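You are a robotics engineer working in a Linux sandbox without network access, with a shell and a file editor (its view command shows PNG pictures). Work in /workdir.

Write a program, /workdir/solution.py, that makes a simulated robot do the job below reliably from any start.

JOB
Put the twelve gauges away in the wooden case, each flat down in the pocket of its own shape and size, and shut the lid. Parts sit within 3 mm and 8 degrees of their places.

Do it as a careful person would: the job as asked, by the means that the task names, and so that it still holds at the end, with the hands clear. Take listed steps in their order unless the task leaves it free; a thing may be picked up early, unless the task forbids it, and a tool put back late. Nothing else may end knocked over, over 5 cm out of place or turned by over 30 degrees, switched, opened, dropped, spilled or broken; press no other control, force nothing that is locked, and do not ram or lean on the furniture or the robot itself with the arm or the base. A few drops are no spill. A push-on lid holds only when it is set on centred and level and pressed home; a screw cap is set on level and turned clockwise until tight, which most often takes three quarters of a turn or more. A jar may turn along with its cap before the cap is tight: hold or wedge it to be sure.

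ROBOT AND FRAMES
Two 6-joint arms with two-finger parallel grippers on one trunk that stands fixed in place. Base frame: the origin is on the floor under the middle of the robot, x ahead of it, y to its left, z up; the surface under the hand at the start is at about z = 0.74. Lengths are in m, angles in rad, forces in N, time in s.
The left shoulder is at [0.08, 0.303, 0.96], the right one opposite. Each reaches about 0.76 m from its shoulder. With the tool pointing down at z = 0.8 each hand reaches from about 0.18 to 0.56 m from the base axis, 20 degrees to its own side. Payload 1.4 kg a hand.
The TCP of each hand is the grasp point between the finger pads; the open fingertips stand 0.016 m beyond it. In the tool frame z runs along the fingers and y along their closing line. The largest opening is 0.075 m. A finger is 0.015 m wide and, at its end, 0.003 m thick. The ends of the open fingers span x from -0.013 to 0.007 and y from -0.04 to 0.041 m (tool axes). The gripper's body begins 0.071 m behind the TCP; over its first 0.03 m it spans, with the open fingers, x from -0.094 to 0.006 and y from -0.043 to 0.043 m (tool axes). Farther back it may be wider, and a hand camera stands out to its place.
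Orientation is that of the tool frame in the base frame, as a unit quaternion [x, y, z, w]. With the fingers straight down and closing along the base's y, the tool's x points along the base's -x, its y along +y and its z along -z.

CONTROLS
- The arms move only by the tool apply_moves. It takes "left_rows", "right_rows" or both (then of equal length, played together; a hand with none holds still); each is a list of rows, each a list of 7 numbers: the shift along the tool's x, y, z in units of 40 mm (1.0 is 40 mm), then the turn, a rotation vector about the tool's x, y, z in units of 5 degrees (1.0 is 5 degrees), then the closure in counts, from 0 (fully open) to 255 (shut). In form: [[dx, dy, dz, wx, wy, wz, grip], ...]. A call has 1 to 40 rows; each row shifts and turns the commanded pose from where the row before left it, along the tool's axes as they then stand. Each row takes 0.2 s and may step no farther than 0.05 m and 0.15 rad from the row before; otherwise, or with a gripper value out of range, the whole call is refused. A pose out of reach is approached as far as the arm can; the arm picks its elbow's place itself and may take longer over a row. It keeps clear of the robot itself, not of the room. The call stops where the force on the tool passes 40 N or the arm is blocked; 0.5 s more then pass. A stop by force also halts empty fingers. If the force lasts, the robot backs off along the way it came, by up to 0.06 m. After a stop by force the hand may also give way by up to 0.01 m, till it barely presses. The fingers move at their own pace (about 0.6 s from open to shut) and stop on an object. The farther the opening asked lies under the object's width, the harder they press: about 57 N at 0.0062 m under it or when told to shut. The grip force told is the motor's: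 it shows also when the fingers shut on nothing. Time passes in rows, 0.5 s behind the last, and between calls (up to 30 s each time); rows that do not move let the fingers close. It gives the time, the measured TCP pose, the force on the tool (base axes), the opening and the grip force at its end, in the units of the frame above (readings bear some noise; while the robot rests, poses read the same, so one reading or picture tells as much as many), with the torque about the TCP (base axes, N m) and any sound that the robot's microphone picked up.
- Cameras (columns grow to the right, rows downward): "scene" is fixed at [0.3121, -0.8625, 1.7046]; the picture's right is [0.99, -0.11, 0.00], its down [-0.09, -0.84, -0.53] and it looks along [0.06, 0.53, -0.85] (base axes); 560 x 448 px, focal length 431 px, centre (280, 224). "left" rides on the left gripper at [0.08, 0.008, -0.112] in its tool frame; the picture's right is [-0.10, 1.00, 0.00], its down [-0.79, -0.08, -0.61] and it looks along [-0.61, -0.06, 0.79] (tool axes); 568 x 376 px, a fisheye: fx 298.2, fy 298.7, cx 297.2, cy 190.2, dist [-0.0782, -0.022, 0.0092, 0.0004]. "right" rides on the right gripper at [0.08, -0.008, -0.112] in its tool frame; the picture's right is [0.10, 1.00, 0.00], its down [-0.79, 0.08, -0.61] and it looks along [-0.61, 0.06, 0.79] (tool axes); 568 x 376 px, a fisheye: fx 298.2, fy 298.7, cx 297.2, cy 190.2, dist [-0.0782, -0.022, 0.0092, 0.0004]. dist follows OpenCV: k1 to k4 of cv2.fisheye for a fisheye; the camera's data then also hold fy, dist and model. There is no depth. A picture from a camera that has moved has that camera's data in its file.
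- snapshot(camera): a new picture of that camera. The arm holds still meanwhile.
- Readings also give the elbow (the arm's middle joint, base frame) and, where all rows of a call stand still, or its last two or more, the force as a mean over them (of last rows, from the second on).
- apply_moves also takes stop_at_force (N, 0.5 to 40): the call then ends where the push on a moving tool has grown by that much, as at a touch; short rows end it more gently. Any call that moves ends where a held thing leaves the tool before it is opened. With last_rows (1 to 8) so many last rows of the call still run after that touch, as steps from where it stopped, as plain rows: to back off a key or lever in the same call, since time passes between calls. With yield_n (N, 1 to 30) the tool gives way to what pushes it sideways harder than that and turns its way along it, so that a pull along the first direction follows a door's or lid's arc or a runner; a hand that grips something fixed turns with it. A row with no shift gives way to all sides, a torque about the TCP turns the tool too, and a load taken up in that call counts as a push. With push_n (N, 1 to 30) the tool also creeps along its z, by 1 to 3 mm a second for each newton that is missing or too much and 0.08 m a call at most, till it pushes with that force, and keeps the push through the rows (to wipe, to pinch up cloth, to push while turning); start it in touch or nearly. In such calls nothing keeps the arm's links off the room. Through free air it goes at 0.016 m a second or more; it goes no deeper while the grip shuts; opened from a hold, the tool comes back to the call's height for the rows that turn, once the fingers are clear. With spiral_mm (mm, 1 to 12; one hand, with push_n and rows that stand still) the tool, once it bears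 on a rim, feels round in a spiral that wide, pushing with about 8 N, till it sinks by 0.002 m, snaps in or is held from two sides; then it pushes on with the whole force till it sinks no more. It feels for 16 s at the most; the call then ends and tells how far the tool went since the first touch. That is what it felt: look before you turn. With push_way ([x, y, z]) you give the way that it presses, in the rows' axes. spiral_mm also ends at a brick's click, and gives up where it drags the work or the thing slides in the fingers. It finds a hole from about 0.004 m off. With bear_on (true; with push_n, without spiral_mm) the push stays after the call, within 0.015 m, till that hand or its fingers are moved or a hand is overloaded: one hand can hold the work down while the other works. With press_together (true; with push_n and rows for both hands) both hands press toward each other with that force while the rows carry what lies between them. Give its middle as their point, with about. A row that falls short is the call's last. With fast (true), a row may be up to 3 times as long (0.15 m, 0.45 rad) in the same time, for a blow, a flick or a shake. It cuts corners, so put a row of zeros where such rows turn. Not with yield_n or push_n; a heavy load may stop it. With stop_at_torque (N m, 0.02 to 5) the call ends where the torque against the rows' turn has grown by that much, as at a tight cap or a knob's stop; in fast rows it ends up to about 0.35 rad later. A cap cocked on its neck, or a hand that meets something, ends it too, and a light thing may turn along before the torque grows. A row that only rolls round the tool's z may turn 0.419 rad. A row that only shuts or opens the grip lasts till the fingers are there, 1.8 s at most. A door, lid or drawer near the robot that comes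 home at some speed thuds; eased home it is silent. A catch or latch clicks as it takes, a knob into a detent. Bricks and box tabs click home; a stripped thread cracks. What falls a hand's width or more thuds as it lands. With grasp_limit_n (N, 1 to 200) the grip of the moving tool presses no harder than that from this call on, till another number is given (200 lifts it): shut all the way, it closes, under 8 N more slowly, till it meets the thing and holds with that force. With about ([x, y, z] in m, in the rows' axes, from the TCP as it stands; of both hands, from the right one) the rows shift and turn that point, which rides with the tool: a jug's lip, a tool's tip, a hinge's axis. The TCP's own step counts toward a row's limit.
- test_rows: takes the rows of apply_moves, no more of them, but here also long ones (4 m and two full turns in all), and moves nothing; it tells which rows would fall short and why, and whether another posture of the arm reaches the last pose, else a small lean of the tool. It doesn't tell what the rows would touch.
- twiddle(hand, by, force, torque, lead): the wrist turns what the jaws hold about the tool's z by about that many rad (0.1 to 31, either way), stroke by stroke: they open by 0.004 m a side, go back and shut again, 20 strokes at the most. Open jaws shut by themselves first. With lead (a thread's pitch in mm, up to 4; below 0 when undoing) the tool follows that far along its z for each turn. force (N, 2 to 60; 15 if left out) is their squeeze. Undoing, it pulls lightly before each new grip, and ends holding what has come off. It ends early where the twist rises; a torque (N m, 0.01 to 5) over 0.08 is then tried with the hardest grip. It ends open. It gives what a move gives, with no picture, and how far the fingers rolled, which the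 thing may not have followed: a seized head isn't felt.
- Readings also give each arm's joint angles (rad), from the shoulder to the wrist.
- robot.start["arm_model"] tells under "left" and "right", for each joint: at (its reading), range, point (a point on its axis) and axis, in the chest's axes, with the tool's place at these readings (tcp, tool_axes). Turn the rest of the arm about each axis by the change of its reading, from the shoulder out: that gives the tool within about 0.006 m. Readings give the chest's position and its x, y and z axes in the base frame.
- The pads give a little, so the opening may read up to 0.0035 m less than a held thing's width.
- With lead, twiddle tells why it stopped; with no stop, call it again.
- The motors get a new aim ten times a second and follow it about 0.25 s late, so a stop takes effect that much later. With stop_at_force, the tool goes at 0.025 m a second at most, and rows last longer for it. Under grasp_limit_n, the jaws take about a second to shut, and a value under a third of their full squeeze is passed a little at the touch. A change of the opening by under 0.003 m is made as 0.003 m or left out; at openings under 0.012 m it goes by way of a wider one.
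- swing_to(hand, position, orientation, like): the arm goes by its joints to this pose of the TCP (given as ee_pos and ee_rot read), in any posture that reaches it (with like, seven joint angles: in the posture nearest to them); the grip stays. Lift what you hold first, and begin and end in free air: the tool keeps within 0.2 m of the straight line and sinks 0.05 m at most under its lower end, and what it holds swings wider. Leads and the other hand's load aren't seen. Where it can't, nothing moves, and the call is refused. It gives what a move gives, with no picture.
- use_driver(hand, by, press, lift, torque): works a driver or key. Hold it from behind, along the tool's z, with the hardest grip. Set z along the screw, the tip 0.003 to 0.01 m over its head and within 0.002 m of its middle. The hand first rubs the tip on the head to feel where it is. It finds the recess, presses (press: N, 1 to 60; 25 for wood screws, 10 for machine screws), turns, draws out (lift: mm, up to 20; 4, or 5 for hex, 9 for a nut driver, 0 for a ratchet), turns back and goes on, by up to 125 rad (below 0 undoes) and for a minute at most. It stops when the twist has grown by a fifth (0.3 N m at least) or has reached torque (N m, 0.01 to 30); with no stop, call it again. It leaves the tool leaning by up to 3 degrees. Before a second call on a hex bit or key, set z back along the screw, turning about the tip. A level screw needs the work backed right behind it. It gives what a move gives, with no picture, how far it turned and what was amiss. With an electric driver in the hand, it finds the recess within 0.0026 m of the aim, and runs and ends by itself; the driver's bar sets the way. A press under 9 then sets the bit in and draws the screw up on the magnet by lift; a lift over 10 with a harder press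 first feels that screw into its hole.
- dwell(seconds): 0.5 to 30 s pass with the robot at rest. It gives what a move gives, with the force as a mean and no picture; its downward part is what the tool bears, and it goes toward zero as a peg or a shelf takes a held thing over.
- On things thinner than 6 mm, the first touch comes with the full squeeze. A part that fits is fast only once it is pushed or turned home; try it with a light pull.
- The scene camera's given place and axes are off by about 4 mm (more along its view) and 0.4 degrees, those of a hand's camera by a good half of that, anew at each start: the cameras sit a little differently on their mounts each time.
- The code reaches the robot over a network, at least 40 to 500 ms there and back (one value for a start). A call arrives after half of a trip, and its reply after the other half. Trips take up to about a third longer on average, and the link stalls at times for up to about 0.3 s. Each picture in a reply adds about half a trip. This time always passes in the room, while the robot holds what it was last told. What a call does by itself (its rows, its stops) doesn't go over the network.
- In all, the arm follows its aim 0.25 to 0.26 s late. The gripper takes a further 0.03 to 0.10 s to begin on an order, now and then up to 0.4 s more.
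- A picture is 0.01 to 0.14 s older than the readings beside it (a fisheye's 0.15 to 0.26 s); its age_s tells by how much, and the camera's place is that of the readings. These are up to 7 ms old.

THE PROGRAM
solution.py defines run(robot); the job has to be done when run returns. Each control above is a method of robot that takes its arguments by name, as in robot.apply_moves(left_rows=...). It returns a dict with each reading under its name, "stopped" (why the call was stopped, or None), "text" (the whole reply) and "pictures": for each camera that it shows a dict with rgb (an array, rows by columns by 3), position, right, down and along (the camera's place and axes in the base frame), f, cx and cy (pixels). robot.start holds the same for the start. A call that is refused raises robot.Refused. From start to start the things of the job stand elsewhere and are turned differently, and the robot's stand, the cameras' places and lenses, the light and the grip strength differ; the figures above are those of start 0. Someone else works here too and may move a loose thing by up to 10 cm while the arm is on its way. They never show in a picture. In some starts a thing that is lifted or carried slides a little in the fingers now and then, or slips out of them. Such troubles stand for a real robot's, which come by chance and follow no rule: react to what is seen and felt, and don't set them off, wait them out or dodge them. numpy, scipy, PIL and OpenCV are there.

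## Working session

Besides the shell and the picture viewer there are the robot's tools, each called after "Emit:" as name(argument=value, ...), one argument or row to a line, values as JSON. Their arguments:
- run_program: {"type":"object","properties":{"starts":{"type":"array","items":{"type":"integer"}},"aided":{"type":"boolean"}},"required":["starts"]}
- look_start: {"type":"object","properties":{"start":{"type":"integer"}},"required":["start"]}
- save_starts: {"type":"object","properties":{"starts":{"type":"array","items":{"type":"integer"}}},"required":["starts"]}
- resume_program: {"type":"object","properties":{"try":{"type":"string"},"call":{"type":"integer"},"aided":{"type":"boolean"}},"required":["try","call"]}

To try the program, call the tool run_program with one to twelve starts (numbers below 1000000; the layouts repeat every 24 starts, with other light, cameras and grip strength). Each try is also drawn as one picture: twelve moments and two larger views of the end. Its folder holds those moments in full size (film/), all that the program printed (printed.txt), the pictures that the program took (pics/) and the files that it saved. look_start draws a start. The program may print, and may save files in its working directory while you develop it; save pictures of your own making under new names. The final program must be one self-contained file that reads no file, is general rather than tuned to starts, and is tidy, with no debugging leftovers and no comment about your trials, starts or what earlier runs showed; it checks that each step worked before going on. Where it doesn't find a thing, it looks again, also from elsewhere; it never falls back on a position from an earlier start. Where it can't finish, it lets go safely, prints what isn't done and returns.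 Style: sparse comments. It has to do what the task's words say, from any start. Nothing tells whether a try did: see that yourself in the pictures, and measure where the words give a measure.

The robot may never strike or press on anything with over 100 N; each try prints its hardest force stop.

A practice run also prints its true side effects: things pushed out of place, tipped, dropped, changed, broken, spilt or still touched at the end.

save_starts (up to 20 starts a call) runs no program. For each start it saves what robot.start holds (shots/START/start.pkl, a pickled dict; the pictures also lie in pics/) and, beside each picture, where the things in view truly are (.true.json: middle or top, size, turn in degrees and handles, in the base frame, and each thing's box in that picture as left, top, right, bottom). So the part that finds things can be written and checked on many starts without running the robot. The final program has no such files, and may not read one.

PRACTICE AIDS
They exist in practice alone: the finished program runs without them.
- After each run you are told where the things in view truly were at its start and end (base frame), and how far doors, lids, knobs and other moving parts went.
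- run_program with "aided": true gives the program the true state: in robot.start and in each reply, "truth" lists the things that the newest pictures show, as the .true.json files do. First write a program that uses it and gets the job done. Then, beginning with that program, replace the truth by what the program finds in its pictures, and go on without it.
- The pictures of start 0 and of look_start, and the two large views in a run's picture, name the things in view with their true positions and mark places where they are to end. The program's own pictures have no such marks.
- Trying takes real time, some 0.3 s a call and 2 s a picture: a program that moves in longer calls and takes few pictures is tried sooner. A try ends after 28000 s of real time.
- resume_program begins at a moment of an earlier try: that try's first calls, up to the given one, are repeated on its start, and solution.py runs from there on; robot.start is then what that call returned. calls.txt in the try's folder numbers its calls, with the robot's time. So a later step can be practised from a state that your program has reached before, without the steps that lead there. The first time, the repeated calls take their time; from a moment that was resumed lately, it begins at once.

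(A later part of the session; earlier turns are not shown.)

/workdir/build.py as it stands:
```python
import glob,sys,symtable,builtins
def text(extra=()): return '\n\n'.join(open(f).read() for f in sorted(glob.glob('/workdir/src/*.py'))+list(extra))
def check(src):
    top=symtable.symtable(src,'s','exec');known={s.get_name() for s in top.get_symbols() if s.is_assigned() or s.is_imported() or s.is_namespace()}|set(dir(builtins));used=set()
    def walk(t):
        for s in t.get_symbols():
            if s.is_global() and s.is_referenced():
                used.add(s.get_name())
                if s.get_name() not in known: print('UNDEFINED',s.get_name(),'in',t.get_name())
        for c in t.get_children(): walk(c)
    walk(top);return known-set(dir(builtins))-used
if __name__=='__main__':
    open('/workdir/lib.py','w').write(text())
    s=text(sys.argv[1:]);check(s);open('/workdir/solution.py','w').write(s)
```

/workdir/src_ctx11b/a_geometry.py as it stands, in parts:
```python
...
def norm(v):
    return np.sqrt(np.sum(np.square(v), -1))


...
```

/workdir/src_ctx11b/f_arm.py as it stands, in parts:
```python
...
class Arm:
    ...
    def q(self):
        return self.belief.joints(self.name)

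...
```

```bash
cd /workdir && cat src/h_case.py
```

```text
# ---------------------------------------------------------------- the lid

LID_STAYS, LID_FALLS = np.radians([45, 27])


def lid_holds():
    """Tool poses on the lid, a row for each place and closing line: pinching the tab or the frame, or pressing."""
    angles = np.radians(np.arange(-180, 180, 5))
    rails = [(x, -0.197) for x in (-0.15, -0.09, 0.09, 0.15)] + [(x, -0.15) for x in (-0.153, 0.153)]
    holds = [(flat(0, y, z, s * np.pi / 2), 0.05) for y, z in ((-0.2235, 0.014), (-0.229, 0.0165)) for s in (1, -1)]
    holds += [(shift(x, y, 0.02) @ rot(0, s * np.pi / 2), 0.04) for x, y in rails for s in (1, -1)]
    holds += [(flat(x, -0.195, 0.058, yaw), 0.0) for x in (-0.14, 0, 0.14) for yaw in np.arange(8) * np.pi / 4]
    frames, widths = (np.array(column) for column in zip(*holds))
    slant_costs = np.where(widths[:, None] > 0, 0, np.where(np.abs(angles) < 0.9, 1 + angles ** 2, np.inf))
    return frames[:, None] @ aim(0, angles), widths, slant_costs, frames[:, 1, 3] < -0.225


class Lid:
    def __init__(self, hands):
        self.hands, self.scene, self.belief = hands, hands.scene, hands.belief
        self.sure = True

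    def plan(self, arm, angles, may_fall):
        """The hold that takes the lid farthest through the angles: its merit, its width and its poses on the lid."""
        holds, widths, extra, shallow = lid_holds()
        layers, moves = [], np.arange(-2, 3)
        for angle in angles:
            tools = self.scene.case @ lid_frame(angle) @ holds
            costs = extra + pose_costs(arm, tools, tools @ up(-0.03), self.scene.solids(lid_angle=angle),
                                       WIDE * np.c_[widths > 0])
            costs[shallow] += 2 if angle > LID_STAYS else 50
            if angles[-1] > angles[0] or angle < LID_STAYS:
                costs[widths == 0] += 20 if may_fall else np.inf
            if layers:
                costs += np.min([np.roll(layers[-1], move, 1) + 0.3 * move ** 2 for move in moves], 0)
            layers.append(costs)
        counts = np.arange(len(angles))[:, None, None]
        merits = 20 * np.abs(angles[counts] - angles[0]) - np.array(layers) / (counts + 1)
        merits += RANDOM.uniform(0, 0 if self.sure else 3, (len(widths), 1))
        merits[0] = merits[(angles > LID_FALLS * may_fall) & (angles < LID_STAYS)] = -np.inf
        last, hold, spin = np.unravel_index(merits.argmax(), merits.shape)
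        spins = [spin]
        for layer in layers[:last][::-1]:
            before = (spins[0] + moves) % layer.shape[1]
            spins.insert(0, before[np.argmin(layer[hold, before] + 0.3 * moves ** 2)])
        return merits.max(), arm, widths[hold], holds[hold, spins]

    def measure(self, doubt):
        self.belief.loosen("case", on_table(0.004, 0.02))
        seen = False
        for camera in ("scene", self.hands.arm.name):
            seen |= self.scene.track_lid(self.scene.look(camera), 0.05 if seen else doubt)
        return seen

    def angle_at(self, tool, hold):
        """The lid's angle, going by the place of the tool that has hold of it."""
        reached, shut = (carry(T, PINCH[None])[0] for T in (inv(self.scene.case @ lid_frame(0)) @ tool, hold))
        return np.angle(complex(*shut[1:]) / complex(*reached[1:]))

    def lead(self, arm, holds, end):
        case = self.scene.case
        path = arm.solve(case @ lid_frame(np.linspace(self.scene.lid_angle, end, len(holds))) @ holds)
        if end == 0 and len(path) > 5:
            arm.follow(path[1:-4], 0.25)
            path = path[-5:]
        arm.follow(path[1:], 0.25 if end else 0.07)
        for _ in range(1 + (end > 0)):
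            arm.settle()
            further = np.clip(end - self.angle_at(arm.pose, holds[-1]), -0.12, 0.12)
            log('  short', np.degrees(further), arm.opening)
            further = further if end else min(further - 0.025, 0)
            if abs(further) > 0.02:
                arm.follow([arm.solve(case @ lid_frame(further) @ inv(case @ lid_frame(0)) @ arm.aimed)], 0.06)

    def stroke(self, arm, width, angles, holds):
        scene = self.scene
        log('== lid', arm.name, np.degrees(angles[[0, -1]]), width, carry(holds[0], PINCH[None])[0] * 1e3)

        def first():
            return self.belief.pose("lid") @ holds[0]

        arm.asked_opening = WIDE * (width > 0)
        self.hands.go(arm, first() @ up(-0.04))
        picture = scene.look(arm.name)
        if not scene.track_lid(picture, 0.03 if self.sure else 0.8):
            scene.track_lid(picture, 2.0)
        if abs(scene.lid_angle - angles[0]) > 0.08:
            return
        self.sure = False
        try:
            self.hands.close_in(arm, first, -first()[:3, 2], scene.track_lid, GRASP_TOLERANCE * [1, 2, 1.3, 3, 2, 2])
            arm.jaws(0)
            if abs(arm.opening - width) > 0.006:
                raise Trouble("the grip has missed the lid")
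            self.lead(arm, holds if width else up(-0.01) @ holds, angles[-1])
            self.sure = abs(arm.opening - width) < 0.006
        finally:
            arm.hold_here()
            arm.jaws(WIDE * (width > 0))
            reached = min(self.angle_at(arm.pose, holds[-1]), LID_OPEN)
            self.belief.value["lid"] = lid_frame(reached * (reached > LID_FALLS))
            with contextlib.suppress(Trouble):
                arm.slide(arm.pose @ up(-0.04), 0.2)
            self.sure &= self.measure(0.1 if self.sure else 2.0) or self.measure(2.0)

    def swing(self, target, tolerance, may_fall=False):
        """Take the lid as near to an angle as the hands can; if it may fall, leave the last bit to its weight."""
        for _ in range(5):
            start = np.clip(self.scene.lid_angle, 0, LID_OPEN)
            if abs(start - target) < tolerance:
                return
            angles = np.linspace(start, target, int(abs(target - start) / 0.09) + 2)
            plans = [self.plan(arm, angles, may_fall) for arm in self.hands.arms]
            merit, arm, width, holds = max(plans, key=lambda plan: plan[0])
            if merit == -np.inf:
                return
            self.stroke(arm, width, angles[:len(holds)], holds)


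# ---------------------------------------------------------------- sliding the case

GYRATION = 0.13
CASE_WEIGHT, CASE_BALANCE = 13.0, (0.0, 0.02)
GRIP_LEVER = 0.04
WRIST_SPRING = 220.0


def displacement(a, b):
    return np.hypot(norm((a - b)[..., :2, 3]), GYRATION * wrap(yaw_of(a) - yaw_of(b)))


def halfway(a, b, share):
    return flat(*(a + share * (b - a))[:3, 3], yaw_of(a) + share * wrap(yaw_of(b) - yaw_of(a)))


def gap_to_case(cases, thing, pose):
    rim = carry(pose, loop(thing.outline, 0.01, 0.03)[:, :3])
    return Solid(np.eye(4), CASE_BOX).distance(carry(inv(cases), rim)).min(-1)


def dragged(case, goal, centre, handle):
    """Poses, a centimetre apart, through which a handle takes the case with no more twist than a grip bears."""
    lever = handle - centre
    twisting = np.array([lever[1], -lever[0], GYRATION])
    limit, twisting = GRIP_LEVER / norm(twisting), unit(twisting)
    poses = [case @ shift(*centre)]
    for _ in range(18):
        wanted = unit(to_vector(inv(poses[-1]) @ goal @ shift(*centre))[[0, 1, 5]] * [1, 1, GYRATION])
        twist = wanted @ twisting
        borne = np.clip(twist, -limit, limit)
        x, y, turn = 0.01 * (borne * twisting + np.sqrt(1 - borne ** 2) * unit(wanted - twist * twisting))
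        poses.append(poses[-1] @ flat(x, y, 0, turn / GYRATION))
    return np.array(poses) @ shift(*-centre)


class Slider:
    """Slides the open case, pinched between its outside and the wall of an empty pocket."""

    def __init__(self, hands):
        self.hands, self.scene, self.belief = hands, hands.scene, hands.belief
        self.failures = 0

    def handles(self):
        """The frame of each pinch, its width and its risk."""
        for gauge in self.scene.unseated:
            outline = pocket_outline(gauge)
            for corner, normal, length in zip(outline, normals_of(outline), norm(np.roll(outline, -1, 0) - outline)):
                width = np.abs(normal) @ CASE_BOX[1][:2] - normal @ corner
                if np.abs(normal).max() > 0.999 and normal[1] < 0.5 and width < 0.035:
                    middle = gauge.pocket + normal * (normal @ (corner - gauge.pocket) + width / 2)
                    yield flat(*middle, 0, np.arctan2(-normal[0], normal[1])), width, 2.0 * (length < 0.03)

    def fits(self, poses):
        """Whether the case may stand at these poses."""
        fine = inset(self.scene.table, carry(poses, corners(*CASE_BOX))).min(-1) > -0.03
        for gauge, pose in self.scene.lying.items():
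            fine &= gap_to_case(poses, gauge, pose) > min(0.01, gap_to_case(self.scene.case, gauge, pose))
        return fine

    def posture(self, frame, width, poses):
        """The cost, the arm and the tool's pose on the case that suit a stroke best."""
        yaw, tilt = grid([0, np.pi], np.arange(-4, 8) * 0.11)
        holds = frame @ aim(yaw, tilt)
        holds = up(-0.0105 - carry(holds, FINGERTIP)[..., 2].min(1)) @ holds
        costs = (tilt / 0.5) ** 2 + RANDOM.uniform(0, 3 * self.failures, (2, 1))
        for pose in poses[[0, len(poses) // 2, -1]]:
            solids = [Solid(up(-0.02) @ pose, CASE_BOX), *self.scene.solids(case=pose)[1:]]
            costs += [pose_costs(arm, pose @ holds, up(0.03) @ pose @ holds, solids, width + 0.016) / 3
                      for arm in self.hands.arms]
        side, index = np.unravel_index(costs.argmin(), costs.shape)
        return costs.min(), self.hands.arms[side], holds[index]

    def loads(self, handle):
        """How much of the weight the hand takes, how much is left on the table, and where that bears."""
        seated = list(self.scene.seated)
        lift = min(2 + 0.4 * sum(gauge.weight for gauge in seated), 8)
        weights = np.array([CASE_WEIGHT, -lift] + [gauge.weight for gauge in seated])
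        places = raised([CASE_BALANCE, handle[:2, 3]] + [gauge.pocket for gauge in seated], 0)
        return lift, weights.sum(), weights @ places / weights.sum()

    def plan(self, goal):
        scene, options = self.scene, []
        for frame, width, risk in self.handles():
            poses = dragged(scene.case, goal, self.loads(frame)[2], frame[:3, 3])
            gains = displacement(scene.case, goal) - displacement(poses, goal) - 0.002 * np.arange(len(poses))
            gains[1:] *= np.cumprod(self.fits(poses[1:]))
            for last in range(gains.argmax(), 0, -3):
                cost, arm, hold = self.posture(frame, width, poses[:last + 1])
                if cost < np.inf:
                    options.append((gains[last] * np.exp(-0.1 * (cost + risk)), arm, hold, width, poses[1:last + 1]))
        if not options:
            raise Trouble("the case cannot be slid any nearer to its goal")
        return max(options, key=lambda option: option[0])[1:]

    def drag(self, arm, tools, lift, weight):
        """Lead the tool through poses, pulling harder for as long as it lags."""
        force, width = 0.8 * weight * unit((tools[0] - arm.pose)[:3, 3] * [1, 1, 0]), arm.opening
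        index = stops = 0
        for _ in range(len(tools) + 10):
            arm.exert(force + lift * UP)
            try:
                arm.follow([arm.solve(tools[index])], 0.1)
            except Trouble:
                stops += 1
            lag = (tools[index] - arm.pose)[:3, 3] * [1, 1, 0]
            log('  drag', index, force, (tools[index] - arm.pose)[:3, 3] * 1e3, to_vector(inv(tools[index]) @ arm.pose)[3:] * 1e3, arm.opening)
            if stops > 3 or abs(arm.opening - width) > 0.004 or index == len(tools) - 1 and norm(lag) < 0.007:
                return
            force += WRIST_SPRING * lag * min(1, 0.012 / norm(lag))
            force *= min(1, 26 / norm(force))
            index = min(index + (norm(lag) < 0.02), len(tools) - 1)

    def stroke(self, goal):
        scene, hands = self.scene, self.hands
        arm, hold, width, path = self.plan(goal)
        path = inv(scene.case) @ path
        log('== slide', arm.name, carry(hold, PINCH[None])[0] * 1e3, '%.0f' % np.degrees(lean_of(hold)), len(path), 'expect', to_vector(path[-1])[[0, 1, 5]] * 1e3, 'goal', to_vector(inv(scene.case) @ goal)[[0, 1, 5]] * 1e3)
        self.failures += 1
        arm.asked_opening = width + 0.016
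        hands.go(arm, up(0.035) @ scene.case @ hold)
        scene.look(arm.name)
        hands.close_in(arm, lambda: scene.case @ hold, UP, lambda picture: None)
        arm.jaws(0)
        if abs(arm.opening - width) > 0.004:
            raise Trouble("the grip has missed the case")
        start, hold = scene.case, inv(scene.case) @ arm.pose
        try:
            self.drag(arm, start @ path @ hold, *self.loads(hold)[:2])
        finally:
            arm.exert()
            arm.hold_here()
            turned = rot(2, yaw_of(arm.pose @ inv(hold)))
            self.belief.value["case"] = shift(*(arm.pose - turned @ hold)[:2, 3], RIM) @ turned
            self.belief.loosen("case", on_table(0.01, 0.08))
            arm.jaws(width + 0.014)
            arm.slide(up(0.035) @ arm.pose, 0.2)
            for camera in ("scene", arm.name):
                scene.look(camera)
        log('  moved', to_vector(inv(start) @ scene.case)[[0, 1, 5]] * 1e3)
        if displacement(scene.case, goal) > displacement(start, goal) - 0.002:
            raise Trouble("the case has not come any nearer to its goal")
        self.failures = 0
```

```bash
cd /workdir && cat > meas.py <<'E'
import sys, numpy as np
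P=[(-0.108,-0.068),(-0.022,-0.068),(0.045,-0.068),(0.116,-0.064),(-0.112,-0.005),(-0.026,-0.005),(0.046,-0.005),(0.116,0),(0.116,0.066),(-0.112,0.068),(-0.036,0.068),(0.036,0.068)]
P=np.array(P)*1000
SYM={0:180,1:180,2:180,3:180,7:60,8:360}
for line in open(sys.argv[1]):
    if not line.strip(): continue
    n,rest=line.split(':')
    v=[list(map(float,s.split())) for s in rest.split(';')]
    c=v[0]; g=v[1:]
    xy=np.array([q[:2] for q in g])-c[:2]
    best=None
    for a in c[2]+np.linspace(-.5,.5,21):
        r=np.radians(a); R=np.array([[np.cos(r),-np.sin(r)],[np.sin(r),np.cos(r)]])
        e=np.linalg.norm(xy-P@R.T,axis=1)
        if best is None or (e**2).sum()<(best**2).sum(): best=e
    t=max(abs((g[i][2]-c[2]+s/2)%s-s/2) for i,s in SYM.items())
    print(n,'max off %.1f mm'%best.max(),'max turn %.0f'%t)
E
cat > m026.txt <<'E'
216: 394 -385 161; 519 -356 -18; 437 -328 161; 374 -306 161; 305 -288 -18; 502 -416; 421 -389; 352 -366; 284 -348 -139; 263 -411 162; 479 -485; 407 -461; 339 -439
218: 571 -74 -175; 671 5 5; 586 -4 6; 520 -10 -174; 449 -21 5; 681 -58; 596 -66; 525 -73; 455 -85 66; 460 -150 -174; 690 -130; 612 -138; 542 -146
228: 461 -53 -78; 372 37 103; 390 -46 -78; 404 -112 102; 423 -181 -78; 432 55; 450 -28; 465 -100; 486 -166 -18; 550 -152 -78; 504 71; 519 -2; 535 -74
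231: 558 -167 -86; 484 -63 93; 488 -148 93; 492 -216 -87; 501 -287 -87; 546 -56; 552 -141; 556 -213; 566 -282 -146; 631 -279 -86; 619 -51; 623 -127; 627 -199
237: 637 -19 172; 753 34 -8; 668 46 172; 603 55 -9; 532 61 -8; 748 -29; 663 -17; 593 -7; 522 -2 -68; 513 -67 172; 738 -101; 662 -91; 593 -80
239: 434 -79 -97; 380 37 -97; 369 -48 -98; 361 -115 82; 355 -186 -97; 443 33; 432 -52; 422 -124; 419 -194 143; 484 -202 -97; 516 24; 506 -53; 495 -123
E
python3 meas.py m026.txt
```

```text
216 max off 1.4 mm max turn 1
218 max off 2.0 mm max turn 1
228 max off 1.4 mm max turn 1
231 max off 1.4 mm max turn 1
237 max off 1.8 mm max turn 1
239 max off 1.8 mm max turn 1
```

```bash
cd /workdir && cat mock.py; ls shots | tr '\n' ' '; for r in runs/025_start* runs/024_start* runs/023_start*; do echo "$r: $(grep -a '== lid' $r/printed.txt | sed 's/.*== lid//' | cut -c1-26 | tr '\n' '|')"; done
```

```text
"""mock.py layouts... : planning-only runs (world = belief); logs in runs/mock_N"""
import os,sys,time,traceback,pickle;os.environ['OPENBLAS_NUM_THREADS']='1'
import build,ld
exec(compile(build.text(),'/workdir/lib.py','exec'));open('/workdir/lib.py','w').write(build.text())
cv2.setNumThreads(1);np.set_printoptions(linewidth=220,suppress=True,formatter={"float":lambda x:"%.0f"%x})
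class W: pass
def log(*a): print('%6.1f'%W.t,*a,file=W.f,flush=True)
def report(S): return 'cpu %.0f'%(time.process_time()-W.c0)+''.join(' -'+g.name for g in S.unseated if g not in S.lying)
def true_offset(*a): return ''
def where(t):
    W.n+=1
    if W.n>8: raise SystemError('cut off')
    return str(t)+' @'+'>'.join(f.name for f in traceback.extract_tb(t.__traceback__)[1:])
def alltruth(i):
    T=ld.truth(i)
    for j in (i+24,i-24):
        if 0<=j<40:
            for k,t in ld.truth(j).items(): T.setdefault(k,t)
    return T
def setup(i):
    os.makedirs(f'runs/mock_{i:02d}',exist_ok=True);W.f=open(f'runs/mock_{i:02d}/log.txt','w');W.t=W.n=W.pics=0;W.c0=time.process_time();W.T=alltruth(i)
    W.true={g:flat(*W.T[g.name]['centre'][:2],W.T[g.name]['centre'][2]-g.height/2,np.radians(W.T[g.name]['yaw'])*(not g.round)) for g in (*GAUGES,REST) if g.name in W.T}
    r=Mock(i);W.J=J=Job(r);J.scene.seated={g for g in GAUGES if g not in W.true}
    rg=np.random.default_rng(i)
    B=Belief();step=rg.multivariate_normal(np.zeros(len(B.P)),B.P)
    for n,sl in B.slot.items():
        v=B.value[n];J.scene.belief.value[n]=v+step[sl]*(n[1]=='offset') if v.ndim==1 else v@from_vector(step[sl])
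    return J
class Mock:
    class Refused(Exception): pass
    def __init__(s,i): s.start=ld.start(i);s.r=dict(s.start,stopped=None,text='');s.cmd={};s.q={}
    def snapshot(s,camera): W.t+=.5;W.pics+=1;return s.start
    def dwell(s,seconds): W.t+=.8;return s.r
    def swing_to(s,hand,position,orientation,like):
        s.cmd[hand]=shift(*position);s.cmd[hand][:3,:3]=Rotation.from_quat(orientation).as_matrix();s.q[hand]=inverse(shift(*SHOULDER*[1,SIDES[hand],1]),s.cmd[hand]);W.t+=1;return s.r
    def apply_moves(s,**kw):
        h='left' if 'left_rows' in kw else 'right';Q=[];S=W.J.scene;arm=S.arms[h];names=[f.name for f in traceback.extract_stack()][3:-2]
        for row in kw[h+'_rows']:
            v=np.array(row[:6])*ROW_UNITS;assert norm(v[:3])<=.05 and norm(v[3:])<=.15
            s.cmd[h]=s.cmd[h]@from_vector(v);c=inverse(arm.nominal,s.cmd[h]);g=gravity_torque(c);c=c+DROOP*g-S.belief.exerted(h,c)/STIFFNESS;f=FRICTION+LOAD_FRICTION*abs(g)
            s.q[h]=np.clip(s.q[h],c-f,c+f);W.t+=.2
        W.t+=1;T=forward(arm.nominal,s.q[h]);s.r[h+'_ee_pos']=T[:3,3];s.r[h+'_ee_rot']=Rotation.from_matrix(T[:3,:3]).as_quat()
        o=WIDE*(1-row[6]/255)
        if o>0: s.r[h+'_opening']=o
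        elif names[-1]=='jaws': s.r[h+'_opening']=float(sys._getframe(3).f_locals.get('width',0))
        elif s.r[h+'_opening']==s.r.get(h+'last'): s.r[h+'_opening']=0.
        if o>0: s.r[h+'last']=o
        return s.r
def snap(self,camera,data=None):
    p=Picture(camera+' camera',data or self.robot.snapshot(camera)['pictures'][camera]);p.pose=self.belief.pose(p.camera);H=[]
    for n,a in self.arms.items(): H+=[carry(a.pose,x) for x in hand_hulls(a.side,a.opening)] if n==camera else [c+r*BALL for c,r in zip(*arm_balls(a.base,a.q,a.opening))]
    p.clear=p.without(H+[s.corners() for s in TRUNK]*(camera=='scene'))
    if camera in SIDES: self.open_view.setdefault(camera,copy.copy(p))
    return p
def find_case(self,pictures):
    c=W.T['gauge case'];self.belief.value['case']=self.belief.value['room']=flat(*c['centre'][:2],RIM,np.radians(c['yaw']));p=pictures[0];p.balance();self.map_table(p,p.without(self.case_hulls()))
    for p in pictures[1:]: p.balance();self.map_table(p,p.without(self.case_hulls()))
    self.table=cv2.convexHull(cv2.boxPoints(cv2.minAreaRect(self.table.astype(np.float32))))[:,0].astype(float);return True
def survey(self,p):
    m=p.without(self.case_hulls());self.covered=np.maximum(self.covered,view_quality(p,m,FLOOR.reshape(-1,2)).reshape(self.covered.shape))
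    for g in list(W.true):
        if view_quality(p,m,W.true[g][None,:2,3])[0]>.3: self.remember(g,W.true.pop(g))
Scene.develop,Scene.find_case,Scene.survey=snap,find_case,survey
for n in 'track_case track_lid track_gauge calibrated sits_in_pocket'.split(): setattr(Scene,n,lambda *a,**k:True)
Hands.seek_pocket=lambda *a:True
def one(i):
    J=setup(i)
    try: J.work()
    except Exception: log('CRASH',traceback.format_exc()[-700:])
    L=open(W.f.name).read()
    return '%2d seated %d lid %.0f off %.0f t %.0f pics %d cpu %.0f moves %d lid %d slide %d troubles %d %s'%(i,len(J.scene.seated),np.degrees(J.scene.lid_angle),displacement(J.scene.case,J.home)*1e3,W.t,W.pics,time.process_time()-W.c0,L.count(' tilt '),L.count('== lid'),L.count('== slide'),W.n,'CRASH'*('CRASH' in L))
if __name__=='__main__':
    import multiprocessing as mp
    with mp.get_context('fork').Pool(2,maxtasksperchild=1) as P:
        for l in P.imap(one,[int(a) for a in sys.argv[1:]] or range(24)): print(l,flush=True)
0 1 10 11 110 111 119 12 13 14 15 16 17 18 19 2 20 21 22 23 24 25 26 27 28 29 3 30 31 32 33 34 35 36 37 38 39 4 5 6 7 8 9 runs/025_start119: 
runs/025_start145: 
runs/025_start146: 
runs/025_start147: 
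runs/025_start148: 
runs/025_start150: 
runs/025_start155: 
runs/025_start159: 
runs/025_start167: 
runs/025_start183: 
runs/025_start191: 
runs/025_start207: 
runs/024_start119: 
runs/024_start144: 
runs/024_start149: 
runs/024_start152: 
runs/024_start155: 
runs/024_start158: 
runs/024_start159: 
runs/024_start162: 
runs/024_start165: 
runs/024_start166: 
runs/024_start167: 
runs/024_start191: 
runs/023_start119: 
runs/023_start135: 
runs/023_start143: 
runs/023_start158: 
runs/023_start159: 
runs/023_start165: 
runs/023_start166: 
runs/023_start167: 
runs/023_start182: 
runs/023_start183: 
runs/023_start191: 
runs/023_start207: 
```

```bash
cd /workdir && cat src/g_handling.py
```

```text
# ---------------------------------------------------------------- handling gauges

UP = np.array([0.0, 0.0, 1.0])
GRASP_TOLERANCE = np.array([0.003, 0.003, 0.002, 0.03, 0.04, 0.04])
SPHERE_TOLERANCE = np.array([0.003, 0.003, 0.0017, 0.1, 0.1, 0.1])


@functools.cache
def grasps(gauge):
    """Tool poses in the gauge's frame, their widths and their risks; those of a column are alike by symmetry."""
    count, sphere = {1: 2, 2: 4}.get(gauge.turns, gauge.turns), gauge.shape == "ball"
    # Tilt and bank in degrees; millimetres by which the grasp is shallower than usual, off the middle, and lower.
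    if sphere:
        styles = [grid(np.arange(-36, 57, 4), (-25, 0, 25), 0, 0, 0), grid((-12, 12), 0, 4, 0, 0),
                  grid(np.arange(48, 61, 2), (-12, 0, 12), (2, 5), 0, 0)]
    else:
        styles = [grid(np.arange(-36, 57, 4), 0, 0, 0, 0), grid((44, 48, 52, 54, 56), 0, 4, 0, 0),
                  grid((-40, -36, -30), 0, 2, 0 if gauge.bore else (7, 14), (0, 9)),
                  grid((48, 52, 56), 0, 2, () if gauge.bore else (-7, -12), 0),
                  grid(58, 0, 2, () if gauge.bore else (-9, -12, -15), -3)]
    yaws = np.radians(np.c_[:count] * 360 / count + 30 * (count == 6))
    tilt, bank, short, off, low = np.hstack(styles)
    lifts = np.where(sphere, gauge.radius, 0.0215 - (short * np.cos(np.radians(tilt)) + low) / 1000)
    tools = (flat(gauge.balance, 0, 0, yaws) @ shift(off / 1000, 0, lifts)
             @ aim(0, np.radians(tilt), np.radians(bank)) @ up(-short / 1000))
    widths = np.ptp(np.c_[-np.sin(yaws), np.cos(yaws)] @ gauge.outline.T, axis=1, keepdims=True).round(4)
    widths, risks = np.broadcast_arrays(widths, (short / 4) ** 2 + np.abs(off) / 7 + np.abs(low) / 18)
    shape = (-1, 1) if sphere else (gauge.turns, -1)
    return tools.reshape(*shape, 4, 4), widths.reshape(shape), risks.reshape(shape)


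def toppled_grasps(gauge, pose):
    """The frame about whose y a toppled gauge is to be turned; then tool poses and width along and across that axis."""
    axes = np.vstack([np.eye(3), -np.eye(3)])
    top = axes[np.argmax(axes @ pose[2, :3])]
    level = [axis for axis in axes if not axis @ top and not (axis[0] and gauge.turns == 1)]
    pivot = max(level, key=lambda axis: np.cross(top, axis) @ [0.3, 0, 1])
    frame = shift(gauge.balance, 0, gauge.height / 2)
    frame[:3, :3] = np.c_[np.cross(pivot, top), pivot, top]
    holds = aim(*grid([0, np.pi], np.radians(np.arange(-36, 57, 4))))
    sizes = np.ptp(gauge_hull(gauge) @ frame[:3, :3], axis=0)
    return frame, *[(frame @ holds, sizes[1]), (frame @ rot(2, np.pi / 2) @ holds, sizes[0])][:len(level) // 2]


def pose_costs(arm, tools, before, solids, opening):
    """How awkward each tool pose is to take, coming from a pose before it; infinite where it cannot be done."""
    q, earlier = inverse(arm.base, tools), inverse(arm.base, before)
    possible = arm.reaches(q) & arm.reaches(earlier, 0.03)
    costs, opening = np.full(possible.shape, np.inf), np.broadcast_to(np.minimum(opening, WIDE), possible.shape)
    for width in np.unique(opening[possible]):
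        some, space = possible & (opening == width), Space(arm, solids, width)
        gap = np.minimum(space.clearance(q[some]), space.clearance(earlier[some]) + 0.004)
        costs[some] = np.where(gap > 0, 4 * np.exp(-gap.clip(0) / 0.003), np.inf)
    low, high = arm.limits
    strain = np.exp(-np.minimum(q - low, high - q).clip(0) / 0.08).sum(-1)
    sight = np.linspace(carry(tools, PINCH[None]), carry(before, LENS[None]), 12)[..., 0, :]
    hidden = np.clip(1 - TRUNK[0].distance(sight).min(0) / 0.01, 0, 1)
    return costs + strain + 5 * hidden + 0.3 * q[..., 4] ** 2 + 0.1 * q[..., 5] ** 2


def under_beam(pose):
    return TRUNK[0].distance(pose[:3, 3]) < 0.055


def grasp_costs(arm, gauge, pose, solids, spare=0.018, thinning=1):
    tools, widths, risks = (array[::thinning if gauge.bore else 1] for array in grasps(gauge))
    tools = pose @ tools
    before = tools @ up(-0.02) if under_beam(pose) else up(0.02) @ tools
    costs = risks + pose_costs(arm, tools, before, solids, widths + spare)
    return costs + (lean_of(tools @ rot(1, -0.1)) / (0.65 if gauge.shape == "ball" else 0.52)) ** 2


def pocket_costs(arm, gauge, case, solids, thinning=1):
    body = Solid(up(-0.006 * (gauge.shape == "ball")) @ case, CASE_BOX)
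    return grasp_costs(arm, gauge, case @ gauge.seat, [body] + solids[1:], 0.009, thinning)


def laid(gauge, poses):
    """The poses, moved up or down till the gauge just touches the table."""
    return up(TABLE - carry(poses, gauge_hull(gauge))[..., 2].min(-1)) @ poses


def clamped(gauge, in_hand, grasp):
    """Where shut jaws leave a gauge: in their middle, square to the pads."""
    middle = up(gauge.height / 2)
    centred = in_hand @ middle
    centred[1, 3] = 0
    centred[:3, :3] = cv2.Rodrigues(np.cross((in_hand @ grasp)[:3, 1], [0, 1, 0]))[0] @ in_hand[:3, :3]
    return centred @ inv(middle)


def plausible(heights, low, high):
    return 1 / (1 + ((heights - heights.clip(low, high)) / 0.001) ** 2) ** 2


class Hands:
    def __init__(self, scene):
        self.scene, self.belief, self.arms = scene, scene.belief, list(scene.arms.values())
        self.arm, self.kind = self.arms[0], None

    def space(self, arm, but=()):
        held = self.scene.held
        load = load_balls(held, self.belief.value["gauge"]) if held and arm is self.arm else None
        return Space(arm, self.scene.solids(but), arm.asked_opening or arm.opening, load, arm.other.q)

    def park(self, *arms):
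        for arm in arms or (self.arm, self.arm.other):
            if np.abs(arm.q - PARKED[arm.side]).max() > 0.1:
                arm.travel(self.space(arm), PARKED[arm.side])

    def go(self, arm, pose, pace=1.0):
        self.park(arm.other)
        self.arm = arm
        arm.travel(self.space(arm), arm.solve(pose), pace)

    def viewpoints(self, arm, spots):
        """Poses to look from, how well each shows the spots, and how much it shows of the case."""
        swing, out, height, tilt, turn = grid(np.arange(-1.2, 1.1, 0.3), [0.22, 0.32, 0.42, 0.52, 0.62], [0.9, 1.04],
                                              [-0.2, 0.15, 0.5, 0.85], [-1.5, 0, 1.5])
        q = inverse(arm.base, flat(*arm.base[:2, 3], 0, arm.side * swing) @ shift(out, 0, height)
                    @ aim(0, tilt) @ rot(2, turn))
        q = q[arm.reaches(q, -0.03)]
        q = q[self.space(arm).headroom(q) > MARGIN + 0.003]
        picture, case, lid = self.scene.open_view[arm.name], self.scene.case_hulls(), self.scene.lid_hulls()
        pockets = carry(self.scene.case, np.array([gauge.seat[:3, 3] for gauge in GAUGES]))[:, :2]
        for pose in forward(arm.base, RANDOM.permutation(q)[:90]):
            picture.pose = pose @ self.belief.value[arm.camera]
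            inside = (inv(self.belief.pose("lid")) @ picture.pose)[2, 3] < 0.03
            yield (arm, pose, view_quality(picture, picture.without(case), spots),
                   view_quality(picture, picture.without(lid), pockets).mean() * (1 if inside else 0.3))

    def look_from(self, arm, pose, opening=WIDE):
        arm.asked_opening = opening
        self.go(arm, pose)
        picture = self.scene.look(arm.name)
        self.scene.survey(picture)
        return picture

    def look_at(self, spot):
        """A picture of a spot from above, taken from another side each time."""
        yaw, tilt, back = grid(np.arange(-6, 7) * 0.4, np.arange(-2, 4) * 0.25, [0.1, 0.14, 0.2])
        tools = shift(*spot[:2], self.scene.level(spot)) @ aim(yaw, tilt) @ shift(0.02, 0, -back)
        costs = np.array([pose_costs(arm, tools, up(-0.02) @ tools, self.scene.solids(), WIDE) + (arm is not self.arm)
                          for arm in self.arms]) + 4 * tilt ** 2 + 15 * back + RANDOM.uniform(0, 4, len(tools))
        if costs.min() == np.inf:
            return self.scene.look("scene")
        side, index = np.unravel_index(costs.argmin(), costs.shape)
        return self.look_from(self.arms[side], tools[index])

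    def find_lost(self, gauge, spots):
        scene = self.scene
        for spot in spots:
            pose = scene.seek(self.look_at(spot), gauge, spot)
            log('== seek', gauge.name, pose is not None and (pose[2, 2].round(2), true_offset(gauge, inv(scene.case) @ shift(*gauge.middle(pose)) @ up(-gauge.height / 2))))
            if pose is not None:
                scene.adopt(gauge, pose)
                return

    def search(self):
        """Look for missing gauges where they were lost, all over the table, and on the case."""
        scene = self.scene
        for gauge, place in list(scene.lost.items()):
            self.find_lost(gauge, [place] * 2)
        self.search_table()
        for gauge in scene.lost.keys() - scene.certain:
            hunches = [scene.lying[gauge][:3, 3]] if gauge in scene.lying else []
            self.find_lost(gauge, [*hunches, *carry(scene.case, np.outer([-0.1, 0, 0.1], [1, 0, 0]))])

    def search_table(self):
        """Look at the parts of the table not yet seen well, the most telling view first."""
        scene = self.scene

        def settled():
            return scene.certain.issuperset(scene.unseated)

        if settled() and all(scene.calibrated(view) for view in scene.open_view.values()):
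            return
        self.park()
        scene.survey(scene.look("scene"))
        cells = np.zeros(scene.covered.shape, bool)
        cells[::3, ::3] = True
        cells &= (inset(scene.table, FLOOR) > 0.02) & (norm(np.abs(FLOOR) - SHOULDER[:2]) < 0.74)
        views = [view for arm in self.arms for view in self.viewpoints(arm, FLOOR[cells])]
        for arm in self.arms:
            for view in sorted((view for view in views if view[0] is arm), key=lambda view: -view[3])[:3]:
                if not scene.calibrated(scene.open_view[arm.name]):
                    self.look_from(*view[:2])
        for _ in range(12):
            gains = [np.maximum(quality.clip(0, 0.7) - scene.covered[cells], 0).sum() * min(1, 0.6 + of_case)
                     * (1 if arm is self.arm else 0.6) for arm, _, quality, of_case in views]
            if settled() or max(gains, default=0) < 8:
                return
            self.look_from(*views.pop(np.argmax(gains))[:2])

    def way_out(self, arm, tool, distance, but=()):
        """The shift by which the tool best leaves a pose, or comes to it."""
        back = -tool[:3, 2]
        ways = np.array([UP, back + UP, back, back - 0.35 * UP, [1, 0, 0.6]])
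        ways = distance * unit(ways - np.outer(ways @ tool[:3, 1], tool[:3, 1]))
        q = inverse(arm.base, shift(*ways.T) @ tool)
        gaps = Space(arm, self.scene.solids(but), arm.asked_opening or arm.opening).clearance(q)
        ease = arm.reaches(q, 0.03) + 0.03 * np.minimum(q[:, 2], 0.7)
        return ways[np.argmax(np.minimum(gaps, 0.012) + ease - 0.0005 * np.arange(len(ways)))]

    def close_in(self, arm, target, away, observe, tolerance=GRASP_TOLERANCE):
        """Bring the open hand to a target that each new picture pins down better."""
        goal = target()
        for attempt in range(6):
            if norm((arm.pose - arm.aimed)[:3, 3]) > 0.02:
                raise Trouble("something holds the hand up")
            arm.approach(goal, unit(away) * (0.014 if attempt else 0.03), pace=0.07)
            observe(self.scene.look(arm.name))
            miss = to_vector(inv(arm.pose) @ target())
            log('  miss', miss * 1e3)
            if np.all(np.abs(miss) < tolerance):
                return
            goal = arm.aimed @ from_vector(miss * min(0.85, 0.008 / norm(miss[:3])))
        if np.any(np.abs(miss) > 2 * tolerance):
            raise Trouble("the hand does not get to its place")

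    def supposed(self, gauge):
        """Where a gauge is taken to lie: one that seems just out of reach may well be a little nearer."""
        pose, fixtures = self.scene.lying[gauge], self.scene.solids(GAUGES)[3:]
        outward = (pose[:3, 3] - SHOULDER * np.sign(pose[:3, 3])) * [1, 1, 0]
        for step in (0, 0.006, 0.012, 0.018) if norm(outward) > 0.66 else ():
            nearer = shift(*-step * unit(outward)) @ pose
            if any(grasp_costs(arm, gauge, nearer, fixtures).min() < np.inf for arm in self.arms):
                return nearer
        return pose

    def pick(self, arm, gauge, kind):
        row = np.argmin(grasp_costs(arm, gauge, self.supposed(gauge), self.scene.solids([gauge]))[:, kind])
        self.take(arm, gauge, *(array[row, kind] for array in grasps(gauge)[:2]))
        self.kind = kind

    def take(self, arm, gauge, grasp, width):
        scene, belief, planned, self.kind = self.scene, self.belief, self.scene.lying[gauge], None
        arm.asked_opening = narrow = min(WIDE, width + 0.02)
        tool = self.supposed(gauge) @ grasp
        away = self.way_out(arm, tool, 0.03 + gauge.height / 2, [gauge])
        above = shift(*away) @ tool
        roomy = Space(arm, scene.solids([gauge]), WIDE).clearance(arm.solve(above[None]))[0] > 0.014
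        picture = self.look_from(arm, above, WIDE if roomy else narrow)
        found = scene.lying.get(gauge)
        if found is None or norm((found - planned)[:3, 3]) > 0.015:
            scene.distrust(planned[:3, 3], 0.15)
            raise Trouble(f"the {gauge.name} is not where it was")
        turn = wrap(yaw_of(found) - yaw_of(planned), 2 * np.pi / gauge.turns) * (not gauge.round)
        if abs(turn) > 0.2:
            raise Trouble(f"the {gauge.name} is turned another way")
        found = shift(*(found - planned)[:3, 3]) @ planned @ rot(2, turn)
        belief.put("gauge", found, scene.leeway(gauge, found, picture))
        if not scene.track_gauge(picture, gauge):
            scene.lose(gauge, gauge.middle(found))
            raise Trouble(f"the {gauge.name} is not to be seen")
        arm.asked_opening = narrow
        try:
            self.close_in(arm, lambda: belief.pose("gauge") @ grasp, away, lambda view: scene.track_gauge(view, gauge),
                          SPHERE_TOLERANCE if gauge.shape == "ball" else GRASP_TOLERANCE)
        except Trouble:
            scene.forget(gauge, found[:3, 3])
            scene.adopt(gauge, shift(*(belief.pose("gauge") - found)[:2, 3], 0) @ found)
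            raise
        arm.jaws(0)
        log('  grip', (arm.opening - width) * 1e3)
        if not -0.0036 < arm.opening - width < 0.002:
            scene.lose(gauge, gauge.middle(found))
            raise Trouble(f"the grip on the {gauge.name} is not its width")
        spread = [0.001, 0.001, 0.0012] + [0.015 * (gauge.shape != "ball")] * 2 + [0.012 * (not gauge.round)]
        belief.put("gauge", clamped(gauge, inv(arm.pose) @ belief.pose("gauge"), grasp), spread, arm.name)
        scene.held = gauge
        scene.forget(gauge, found[:3, 3])
        arm.exert(gauge.weight * UP)
        arm.follow(arm.solve([up(0.002 if under_beam(found) else 0.008) @ arm.pose, shift(*away) @ arm.pose]), 0.3)
        self.check_grip()

    def check_grip(self):
        if self.arm.opening < 0.015:
            raise Trouble(f"the {self.scene.held.name} has slipped out")

    def look_at_load(self):
        self.check_grip()
        return self.scene.look(self.arm.name)

    def carry_to(self, pose, costs, height):
        """Take the held gauge over a place; gives that place, turned to suit the hand."""
        gauge, in_hand = self.scene.held, self.belief.value["gauge"]
        planned = grasps(gauge)[0][np.argmin(costs[:, self.kind]), self.kind]
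        if gauge.shape == "ball":
            in_hand = shift(*((in_hand - inv(planned)) @ up(gauge.radius))[:3, 3]) @ inv(planned)
            self.belief.put("gauge", in_hand, [0.0015] * 3 + [0] * 3, self.arm.name)
        turn = yaw_of(planned @ in_hand)
        pose = pose @ rot(2, turn - wrap(turn, 2 * np.pi / gauge.turns))
        self.go(self.arm, self.holding(pose, height), 0.35 if gauge.shape == "ball" else 0.7)
        return pose

    def holding(self, pose, height=0.0):
        """The tool pose that has the held gauge at some height over a place."""
        return up(height) @ pose @ inv(self.belief.value["gauge"])

    def lower(self, goal, beyond=0.0):
        self.arm.approach(goal, 0.012 * UP, beyond)

    def let_go(self):
        arm, gauge = self.arm, self.scene.held
        self.scene.held = None
        arm.exert()
        arm.slide(arm.pose, 0.1)
        arm.jaws(arm.opening + 0.009)
        arm.slide(shift(*self.way_out(arm, arm.pose, 0.028 + gauge.height / 2, [gauge])) @ arm.pose, 0.25)

    def set_down(self, spot):
        scene, arm, gauge = self.scene, self.arm, self.scene.held
        spot = self.carry_to(spot, grasp_costs(arm, gauge, spot, scene.solids(), 0.009), 0.022)
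        scene.survey(self.look_at_load())
        if min(solid.distance((spot @ up(0.01))[:3, 3]) for solid in scene.solids()) < gauge.radius + 0.004:
            raise Trouble("the place on the table is taken")
        self.lower(self.holding(spot), 0.004)
        self.look_at_load()
        log('  set down', to_vector(inv(spot) @ self.belief.pose("gauge")) * 1e3, (arm.pose - arm.aimed)[2, 3] * 1e3)
        if self.belief.pose("gauge")[2, 3] > TABLE + 0.001:
            arm.slide(up(-0.006) @ arm.aimed, 0.05)
        reached = self.belief.pose("gauge")
        scene.remember(gauge, flat(*reached[:2, 3], TABLE, yaw_of(reached)))
        self.let_go()

    def landing_costs(self, arm, gauge, landings, holds, width):
        tools = landings[:, None] @ holds
        return pose_costs(arm, tools, up(0.02) @ tools, self.scene.solids([gauge]), width + 0.009)

    def lay_down(self, landing):
        """Leave the held gauge on the table in any attitude; it will have to be looked for."""
        gauge = self.scene.held
        self.go(self.arm, self.holding(landing, 0.022), 0.7)
        self.look_at_load()
        self.lower(self.holding(landing), 0.002)
        self.let_go()
        self.scene.lose(gauge, gauge.middle(landing))

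    def unload(self, spots):
        gauge, pose = self.scene.held, self.belief.pose("gauge")
        landings = laid(gauge, spots @ shift(*-gauge.middle(pose)) @ pose)
        costs = self.landing_costs(self.arm, gauge, landings, inv(pose) @ self.arm.pose, self.arm.opening)
        self.lay_down(landings[costs.argmin()])

    def turn_over(self, gauge, spots):
        """Give a toppled gauge most of a quarter turn toward its foot, or else bring it where that can be done."""
        pose = self.scene.lying[gauge]
        frame, *pinches = toppled_grasps(gauge, pose)
        turned, carried = (laid(gauge, spots @ rot(1, turn) @ inv(frame)) for turn in (1.2, 0))

        def costs_at(poses, pinch):
            return np.array([self.landing_costs(arm, gauge, poses, pinch[0], pinch[1] + 0.009) for arm in self.arms])

        turning = costs_at(turned, pinches[0])
        carrying = [costs_at(carried, pinch) for pinch in pinches]
        onward = (carrying[0] + turning.min(1, keepdims=True)).min((0, 2), keepdims=True).clip(0, 20) + 8
        options = [(turning, turned, pinches[0])]
        options += [(costs + onward, carried, pinch) for costs, pinch in zip(carrying, pinches)]
        options = [(costs + costs_at(pose[None], pinch), landings, *pinch) for costs, landings, pinch in options]
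        costs, landings, holds, width = min(options, key=lambda option: option[0].min())
        if costs.min() == np.inf:
            raise Trouble(f"the {gauge.name} cannot be turned over")
        side, landing, hold = np.unravel_index(costs.argmin(), costs.shape)
        log('== turn over', gauge.name, pose[2, :3], landings is turned, hold, costs.min())
        self.take(self.arms[side], gauge, holds[hold], width)
        self.lay_down(landings[landing])

    def insert(self):
        scene, arm, gauge = self.scene, self.arm, self.scene.held
        costs = pocket_costs(arm, gauge, scene.case, scene.solids())
        seat = inv(scene.case) @ self.carry_to(scene.case @ gauge.seat, costs, gauge.depth + 0.02)
        self.look_at_load()
        for _ in range(2):
            self.lower(self.holding(scene.case @ seat, gauge.depth + 0.006))
            self.look_at_load()
            log('  rehearsal', to_vector(inv(scene.case @ seat @ up(gauge.depth + 0.006)) @ self.belief.pose("gauge")) * 1e3)
            if self.seek_pocket(seat):
                scene.seated.add(gauge)
                self.let_go()
                place = (scene.case @ seat)[:3, 3]
                if (scene.sits_in_pocket(scene.look(arm.name), gauge)
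                        or scene.sits_in_pocket(self.look_at(place), gauge)):
                    return
                scene.lose(gauge, place)
                break
        raise Trouble(f"the {gauge.name} does not go into its pocket")

    def press_down(self, floor):
        """Push the held gauge down for as long as it gives way; returns how far the command has gone."""
        height, pushed = np.inf, 0.0
        while pushed < 0.025 and floor < self.belief.pose("gauge")[2, 3] < height - 0.0008:
            height, pushed = self.belief.pose("gauge")[2, 3], pushed + 0.009
            self.arm.push_on(up(-0.009))
            log('    pushed', (self.belief.pose("gauge")[2, 3] - np.array([height, floor])) * 1e3)
        return pushed

    def seek_pocket(self, seat):
        """Lower the held gauge till it sinks in. Each landing on the edge tells how far off it has been judged."""
        scene, arm, gauge = self.scene, self.arm, self.scene.held
        sight = unit(self.belief.relative(arm.camera, "gauge")[0][:3, 3])
        errors = 0.002 * RANDOM.standard_t(3, (500, 1)) * sight + 0.0005 * RANDOM.standard_t(3, (500, 3))
        odds, sphere = np.ones(len(errors)), gauge.shape == "ball"
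        goal = arm.aimed @ inv(arm.pose) @ self.holding(scene.case @ seat, gauge.depth)
        for attempt in range(5):
            self.lower(goal, 0.005)
            touched = self.belief.pose("gauge")
            pushed = 0.005 + self.press_down(RIM + seat[2, 3] + (0.005 if sphere else 0.001))
            skid = (self.belief.pose("gauge") - touched)[:3, 3]
            self.check_grip()
            scene.track_case(scene.snap(arm.name))
            place = scene.case @ seat
            miss = to_vector(inv(place) @ self.belief.pose("gauge"))
            landed = miss[:3] - errors
            propped = carry(arm.pose, FINGERTIP)[:, 2].min() < RIM + INSERT + 0.002
            fits = np.where(norm(landed[:, :2]) < 1.3 * PLAY, 0.8, 0.05)
            sunk = odds * fits * plausible(landed[:, 2], 0, 0.005 if propped else 0.002)
            odds = sunk + odds * (1 - fits) * plausible(landed[:, 2], gauge.depth - 0.002, gauge.depth)
            log('  down', attempt, miss * 1e3, true_offset(gauge, seat), propped, '%.2f' % (sunk.sum() / odds.sum()), skid @ place[:3, :2] * 1e3)
            rolls_in = sphere and norm(miss[:3] / [0.005, 0.005, 0.012]) < 1
            if rolls_in or sunk.sum() > (0.8 - 0.12 * attempt) * odds.sum():
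                return True
            likeliest = errors[np.argmax((norm(errors[:, None, :2] - errors[:, :2]) < PLAY) @ odds)]
            miss[:3] -= likeliest + 0.8 * skid @ place[:3, :3]
            goal = place @ from_vector(-miss * [0.8, 0.8, 0, 0.3, 0.3, 0.7]) @ inv(place) @ up(pushed) @ arm.aimed
        return False

    def back_off(self):
        """Open the hand and take it clear of whatever it is near."""
        arm = self.arm
        arm.exert()
        arm.hold_here()
        if arm.opening > arm.asked_opening + 0.004:
            arm.jaws(arm.opening + 0.014)
        if self.space(arm).headroom(arm.q[None])[0] < 0.011:
            arm.slide(shift(*self.way_out(arm, arm.pose, 0.035)) @ arm.pose)
```

```bash
cd /workdir && ls runs/025_start146; for r in runs/025_start* runs/024_start* runs/023_start* runs/022_start* runs/021_start* runs/019_start*; do n=${r##*start}; echo "$((n%24)) $r: $(cat $r/log*.txt 2>/dev/null | grep -a '== lid' | sed 's/.*== lid//' | sed 's/\].*/]/' | tr '\n' '|')"; done | sort -n | awk '{print}' | cut -c1-170
```

```text
calls.pkl
calls.txt
film
film.png
log.txt
pics
printed.txt
solution.py
st
0 runs/024_start144:  right [109.5  49.8]| right [49.1  0. ]| right [ 0.  66.2]| right [ 67.9 112. ]| right [111.9  45.8]| right [44.9  0. ]|
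1 runs/025_start145:  left [111.8   0. ]| left [  0.1 112. ]| left [112.   0.]|
2 runs/022_start122:  right [111.6  45.7]| left [45.5  0. ]| left [ 1.  91.8]| right [ 93.6 112. ]| right [111.6  45.7]| left [44.9  0. ]|
2 runs/025_start146:  right [112.   45.8]| left [45.6  0. ]| left [ 0.2 86.6]| right [ 85.6 112. ]| right [111.8  45.8]| left [46.6  0. ]|
3 runs/022_start123:  left [111.7  45.7]| right [45.8  0. ]| right [  0. 112.]| left [112.   45.8]| right [44.8  0. ]|
3 runs/025_start147:  left [111.7  45.7]| right [46.1  0. ]| right [  0. 112.]| left [112.   45.8]| right [46.4  0. ]|
4 runs/022_start124:  right [111.7  45.7]| left [45.6  0. ]| left [ 0.  96.7]| right [ 95.1 112. ]| right [111.8  45.7]| left [45.4  0. ]| left [  0.4 106.9]| left [107.3
4 runs/025_start148:  right [112.   45.8]| left [46.  0.]| left [ 0.  96.7]| right [ 95.8 112. ]| right [112.   45.8]| left [46.2  0. ]|
5 runs/022_start125:  left [111.7  45.7]| right [45.7  0. ]|
5 runs/024_start149:  left [111.7  45.7]| right [45.8  0. ]|
6 runs/025_start150:  right [112.   45.8]| right [45.9  0. ]| left [  0. 112.]| right [112.   45.8]| right [46.  0.]|
8 runs/024_start152:  left [112.   0.]| left [  0. 112.]| left [112.   0.]|
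11 runs/024_start155:  left [111.8  45.7]| right [46.4  0. ]| right [  0. 112.]| left [112.   45.8]| left [112.   45.8]| right [46.  0.]|
11 runs/025_start155:  left [111.8  45.7]| right [46.3  0. ]| right [  0. 112.]| left [112.   45.8]| right [45.3  0. ]|
14 runs/022_start110:  right [112.   45.8]| left [45.5  0. ]| left [  0.  106.9]| right [108.1  46.3]| left [45.4  0. ]|
14 runs/022_start134:  right [112.   45.8]| left [45.3  0. ]| left [  0.  106.9]| right [108.5  49.3]| left [49.1  0. ]|
14 runs/023_start158:  right [112.   45.8]| left [45.6  0. ]| left [  0.  106.9]| right [107.9  46.2]| left [45.7  0. ]|
14 runs/023_start182:  right [112.   45.8]| left [45.7  0. ]| left [  0.  106.9]| right [109.3  49.7]| left [49.4  0. ]|
14 runs/024_start158:  right [112.   45.8]| left [45.7  0. ]| left [  0.  106.9]| right [108.3  49.2]| left [49.6  0. ]|
15 runs/022_start111:  right [111.6   0. ]|
15 runs/022_start135:  right [112.   0.]|
15 runs/023_start135:  right [112.   0.]|
15 runs/023_start159:  right [112.   0.]|
15 runs/023_start183:  right [111.7   0. ]|
15 runs/023_start207:  right [111.6   0. ]|
15 runs/024_start159:  right [111.8   0. ]|
15 runs/025_start159:  right [111.8   0. ]|
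15 runs/025_start183:  right [111.8   0. ]|
15 runs/025_start207:  right [111.8   0. ]|
18 runs/024_start162:  left [112.   0.]|
19 runs/022_start91:  right [111.5  45.6]| right [ 46.6 112. ]| right [111.6  45.6]| right [46.3  0. ]|
21 runs/022_start141:  right [111.9  45.8]| right [ 47.1 112. ]| right [111.3  45.5]| left [45.2 10.1]|
21 runs/023_start165:  right [112.   45.8]| right [ 46.3 112. ]| left [111.9  45.8]| left [45.3 10.1]|
21 runs/024_start165:  right [112.   45.8]| right [ 45.5 112. ]| left [112.   45.8]| left [45.4 10.1]|
22 runs/023_start166:  left [111.8  45.8]| right [44.6  0. ]| right [  0.3 112. ]| left [112.   45.8]| right [45.6  0. ]| right [  0.1 112. ]| left [112.   45.8]| right [
22 runs/024_start166:  left [111.8  45.8]| right [45.8  0. ]| right [  0. 112.]| left [111.9  45.8]| right [46.  0.]| right [  0. 112.]| left [112.   45.8]| right [46.1  
23 runs/022_start119:  right [112.   0.]| right [  0.4 112. ]| left [111.8  45.7]| right [44.4  0. ]| right [  0.1 112. ]| left [110.3  45.1]| right [44.3  0. ]|
23 runs/022_start143:  right [111.8   0. ]|
23 runs/023_start119:  right [112.   0.]| right [  0.4 112. ]| left [112.   45.8]| right [43.5  0. ]| right [  0.2 112. ]| left [111.   45.4]| right [44.2  0. ]|
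23 runs/023_start143:  right [111.8   0. ]| right [  0.8 112. ]| right [112.   45.8]| right [47.  0.]| left [  0.2 112. ]| left [  1.5 112. ]| left [  0. 112.]| right [11
23 runs/023_start167:  right [112.   0.]| left [111.2   0. ]| right [112.   0.]| right [  0.3 112. ]| right [112.   0.]| right [  0.5 112. ]| left [  0.6 112. ]| right [ 
23 runs/023_start191:  right [112.   45.8]| right [46.5  0. ]| right [  0.2 112. ]| right [112.   45.8]| right [46.3  0. ]| right [  0.1 112. ]| right [110.2  45.1]| righ
23 runs/024_start119:  right [112.   45.8]| right [46.9  0. ]| right [  0. 112.]| right [112.   45.8]| left [111.1  45.5]| right [45.8  0. ]| right [  0. 112.]| right [11
23 runs/024_start167:  right [112.   45.8]| right [47.  0.]| right [  0. 112.]| right [111.8  45.7]| right [48.  0.]|
23 runs/024_start191:  right [112.   45.8]| right [46.3  0. ]| right [  0. 112.]| right [110.5  45.2]| right [47.7  0. ]|
23 runs/025_start119:  right [112.   45.8]| right [47.3  0. ]| right [  0. 112.]| right [111.8  45.7]| right [47.5  0. ]|
23 runs/025_start167:  right [112.   45.8]| left [  0. 112.]| right [111.2  45.5]| right [47.7  0. ]|
23 runs/025_start191:  right [112.   45.8]| right [46.7  0. ]| right [  0. 112.]| right [112.   45.8]| right [48.  0.]|bash: *: arithmetic syntax error: operand expected (error token is "*")
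```

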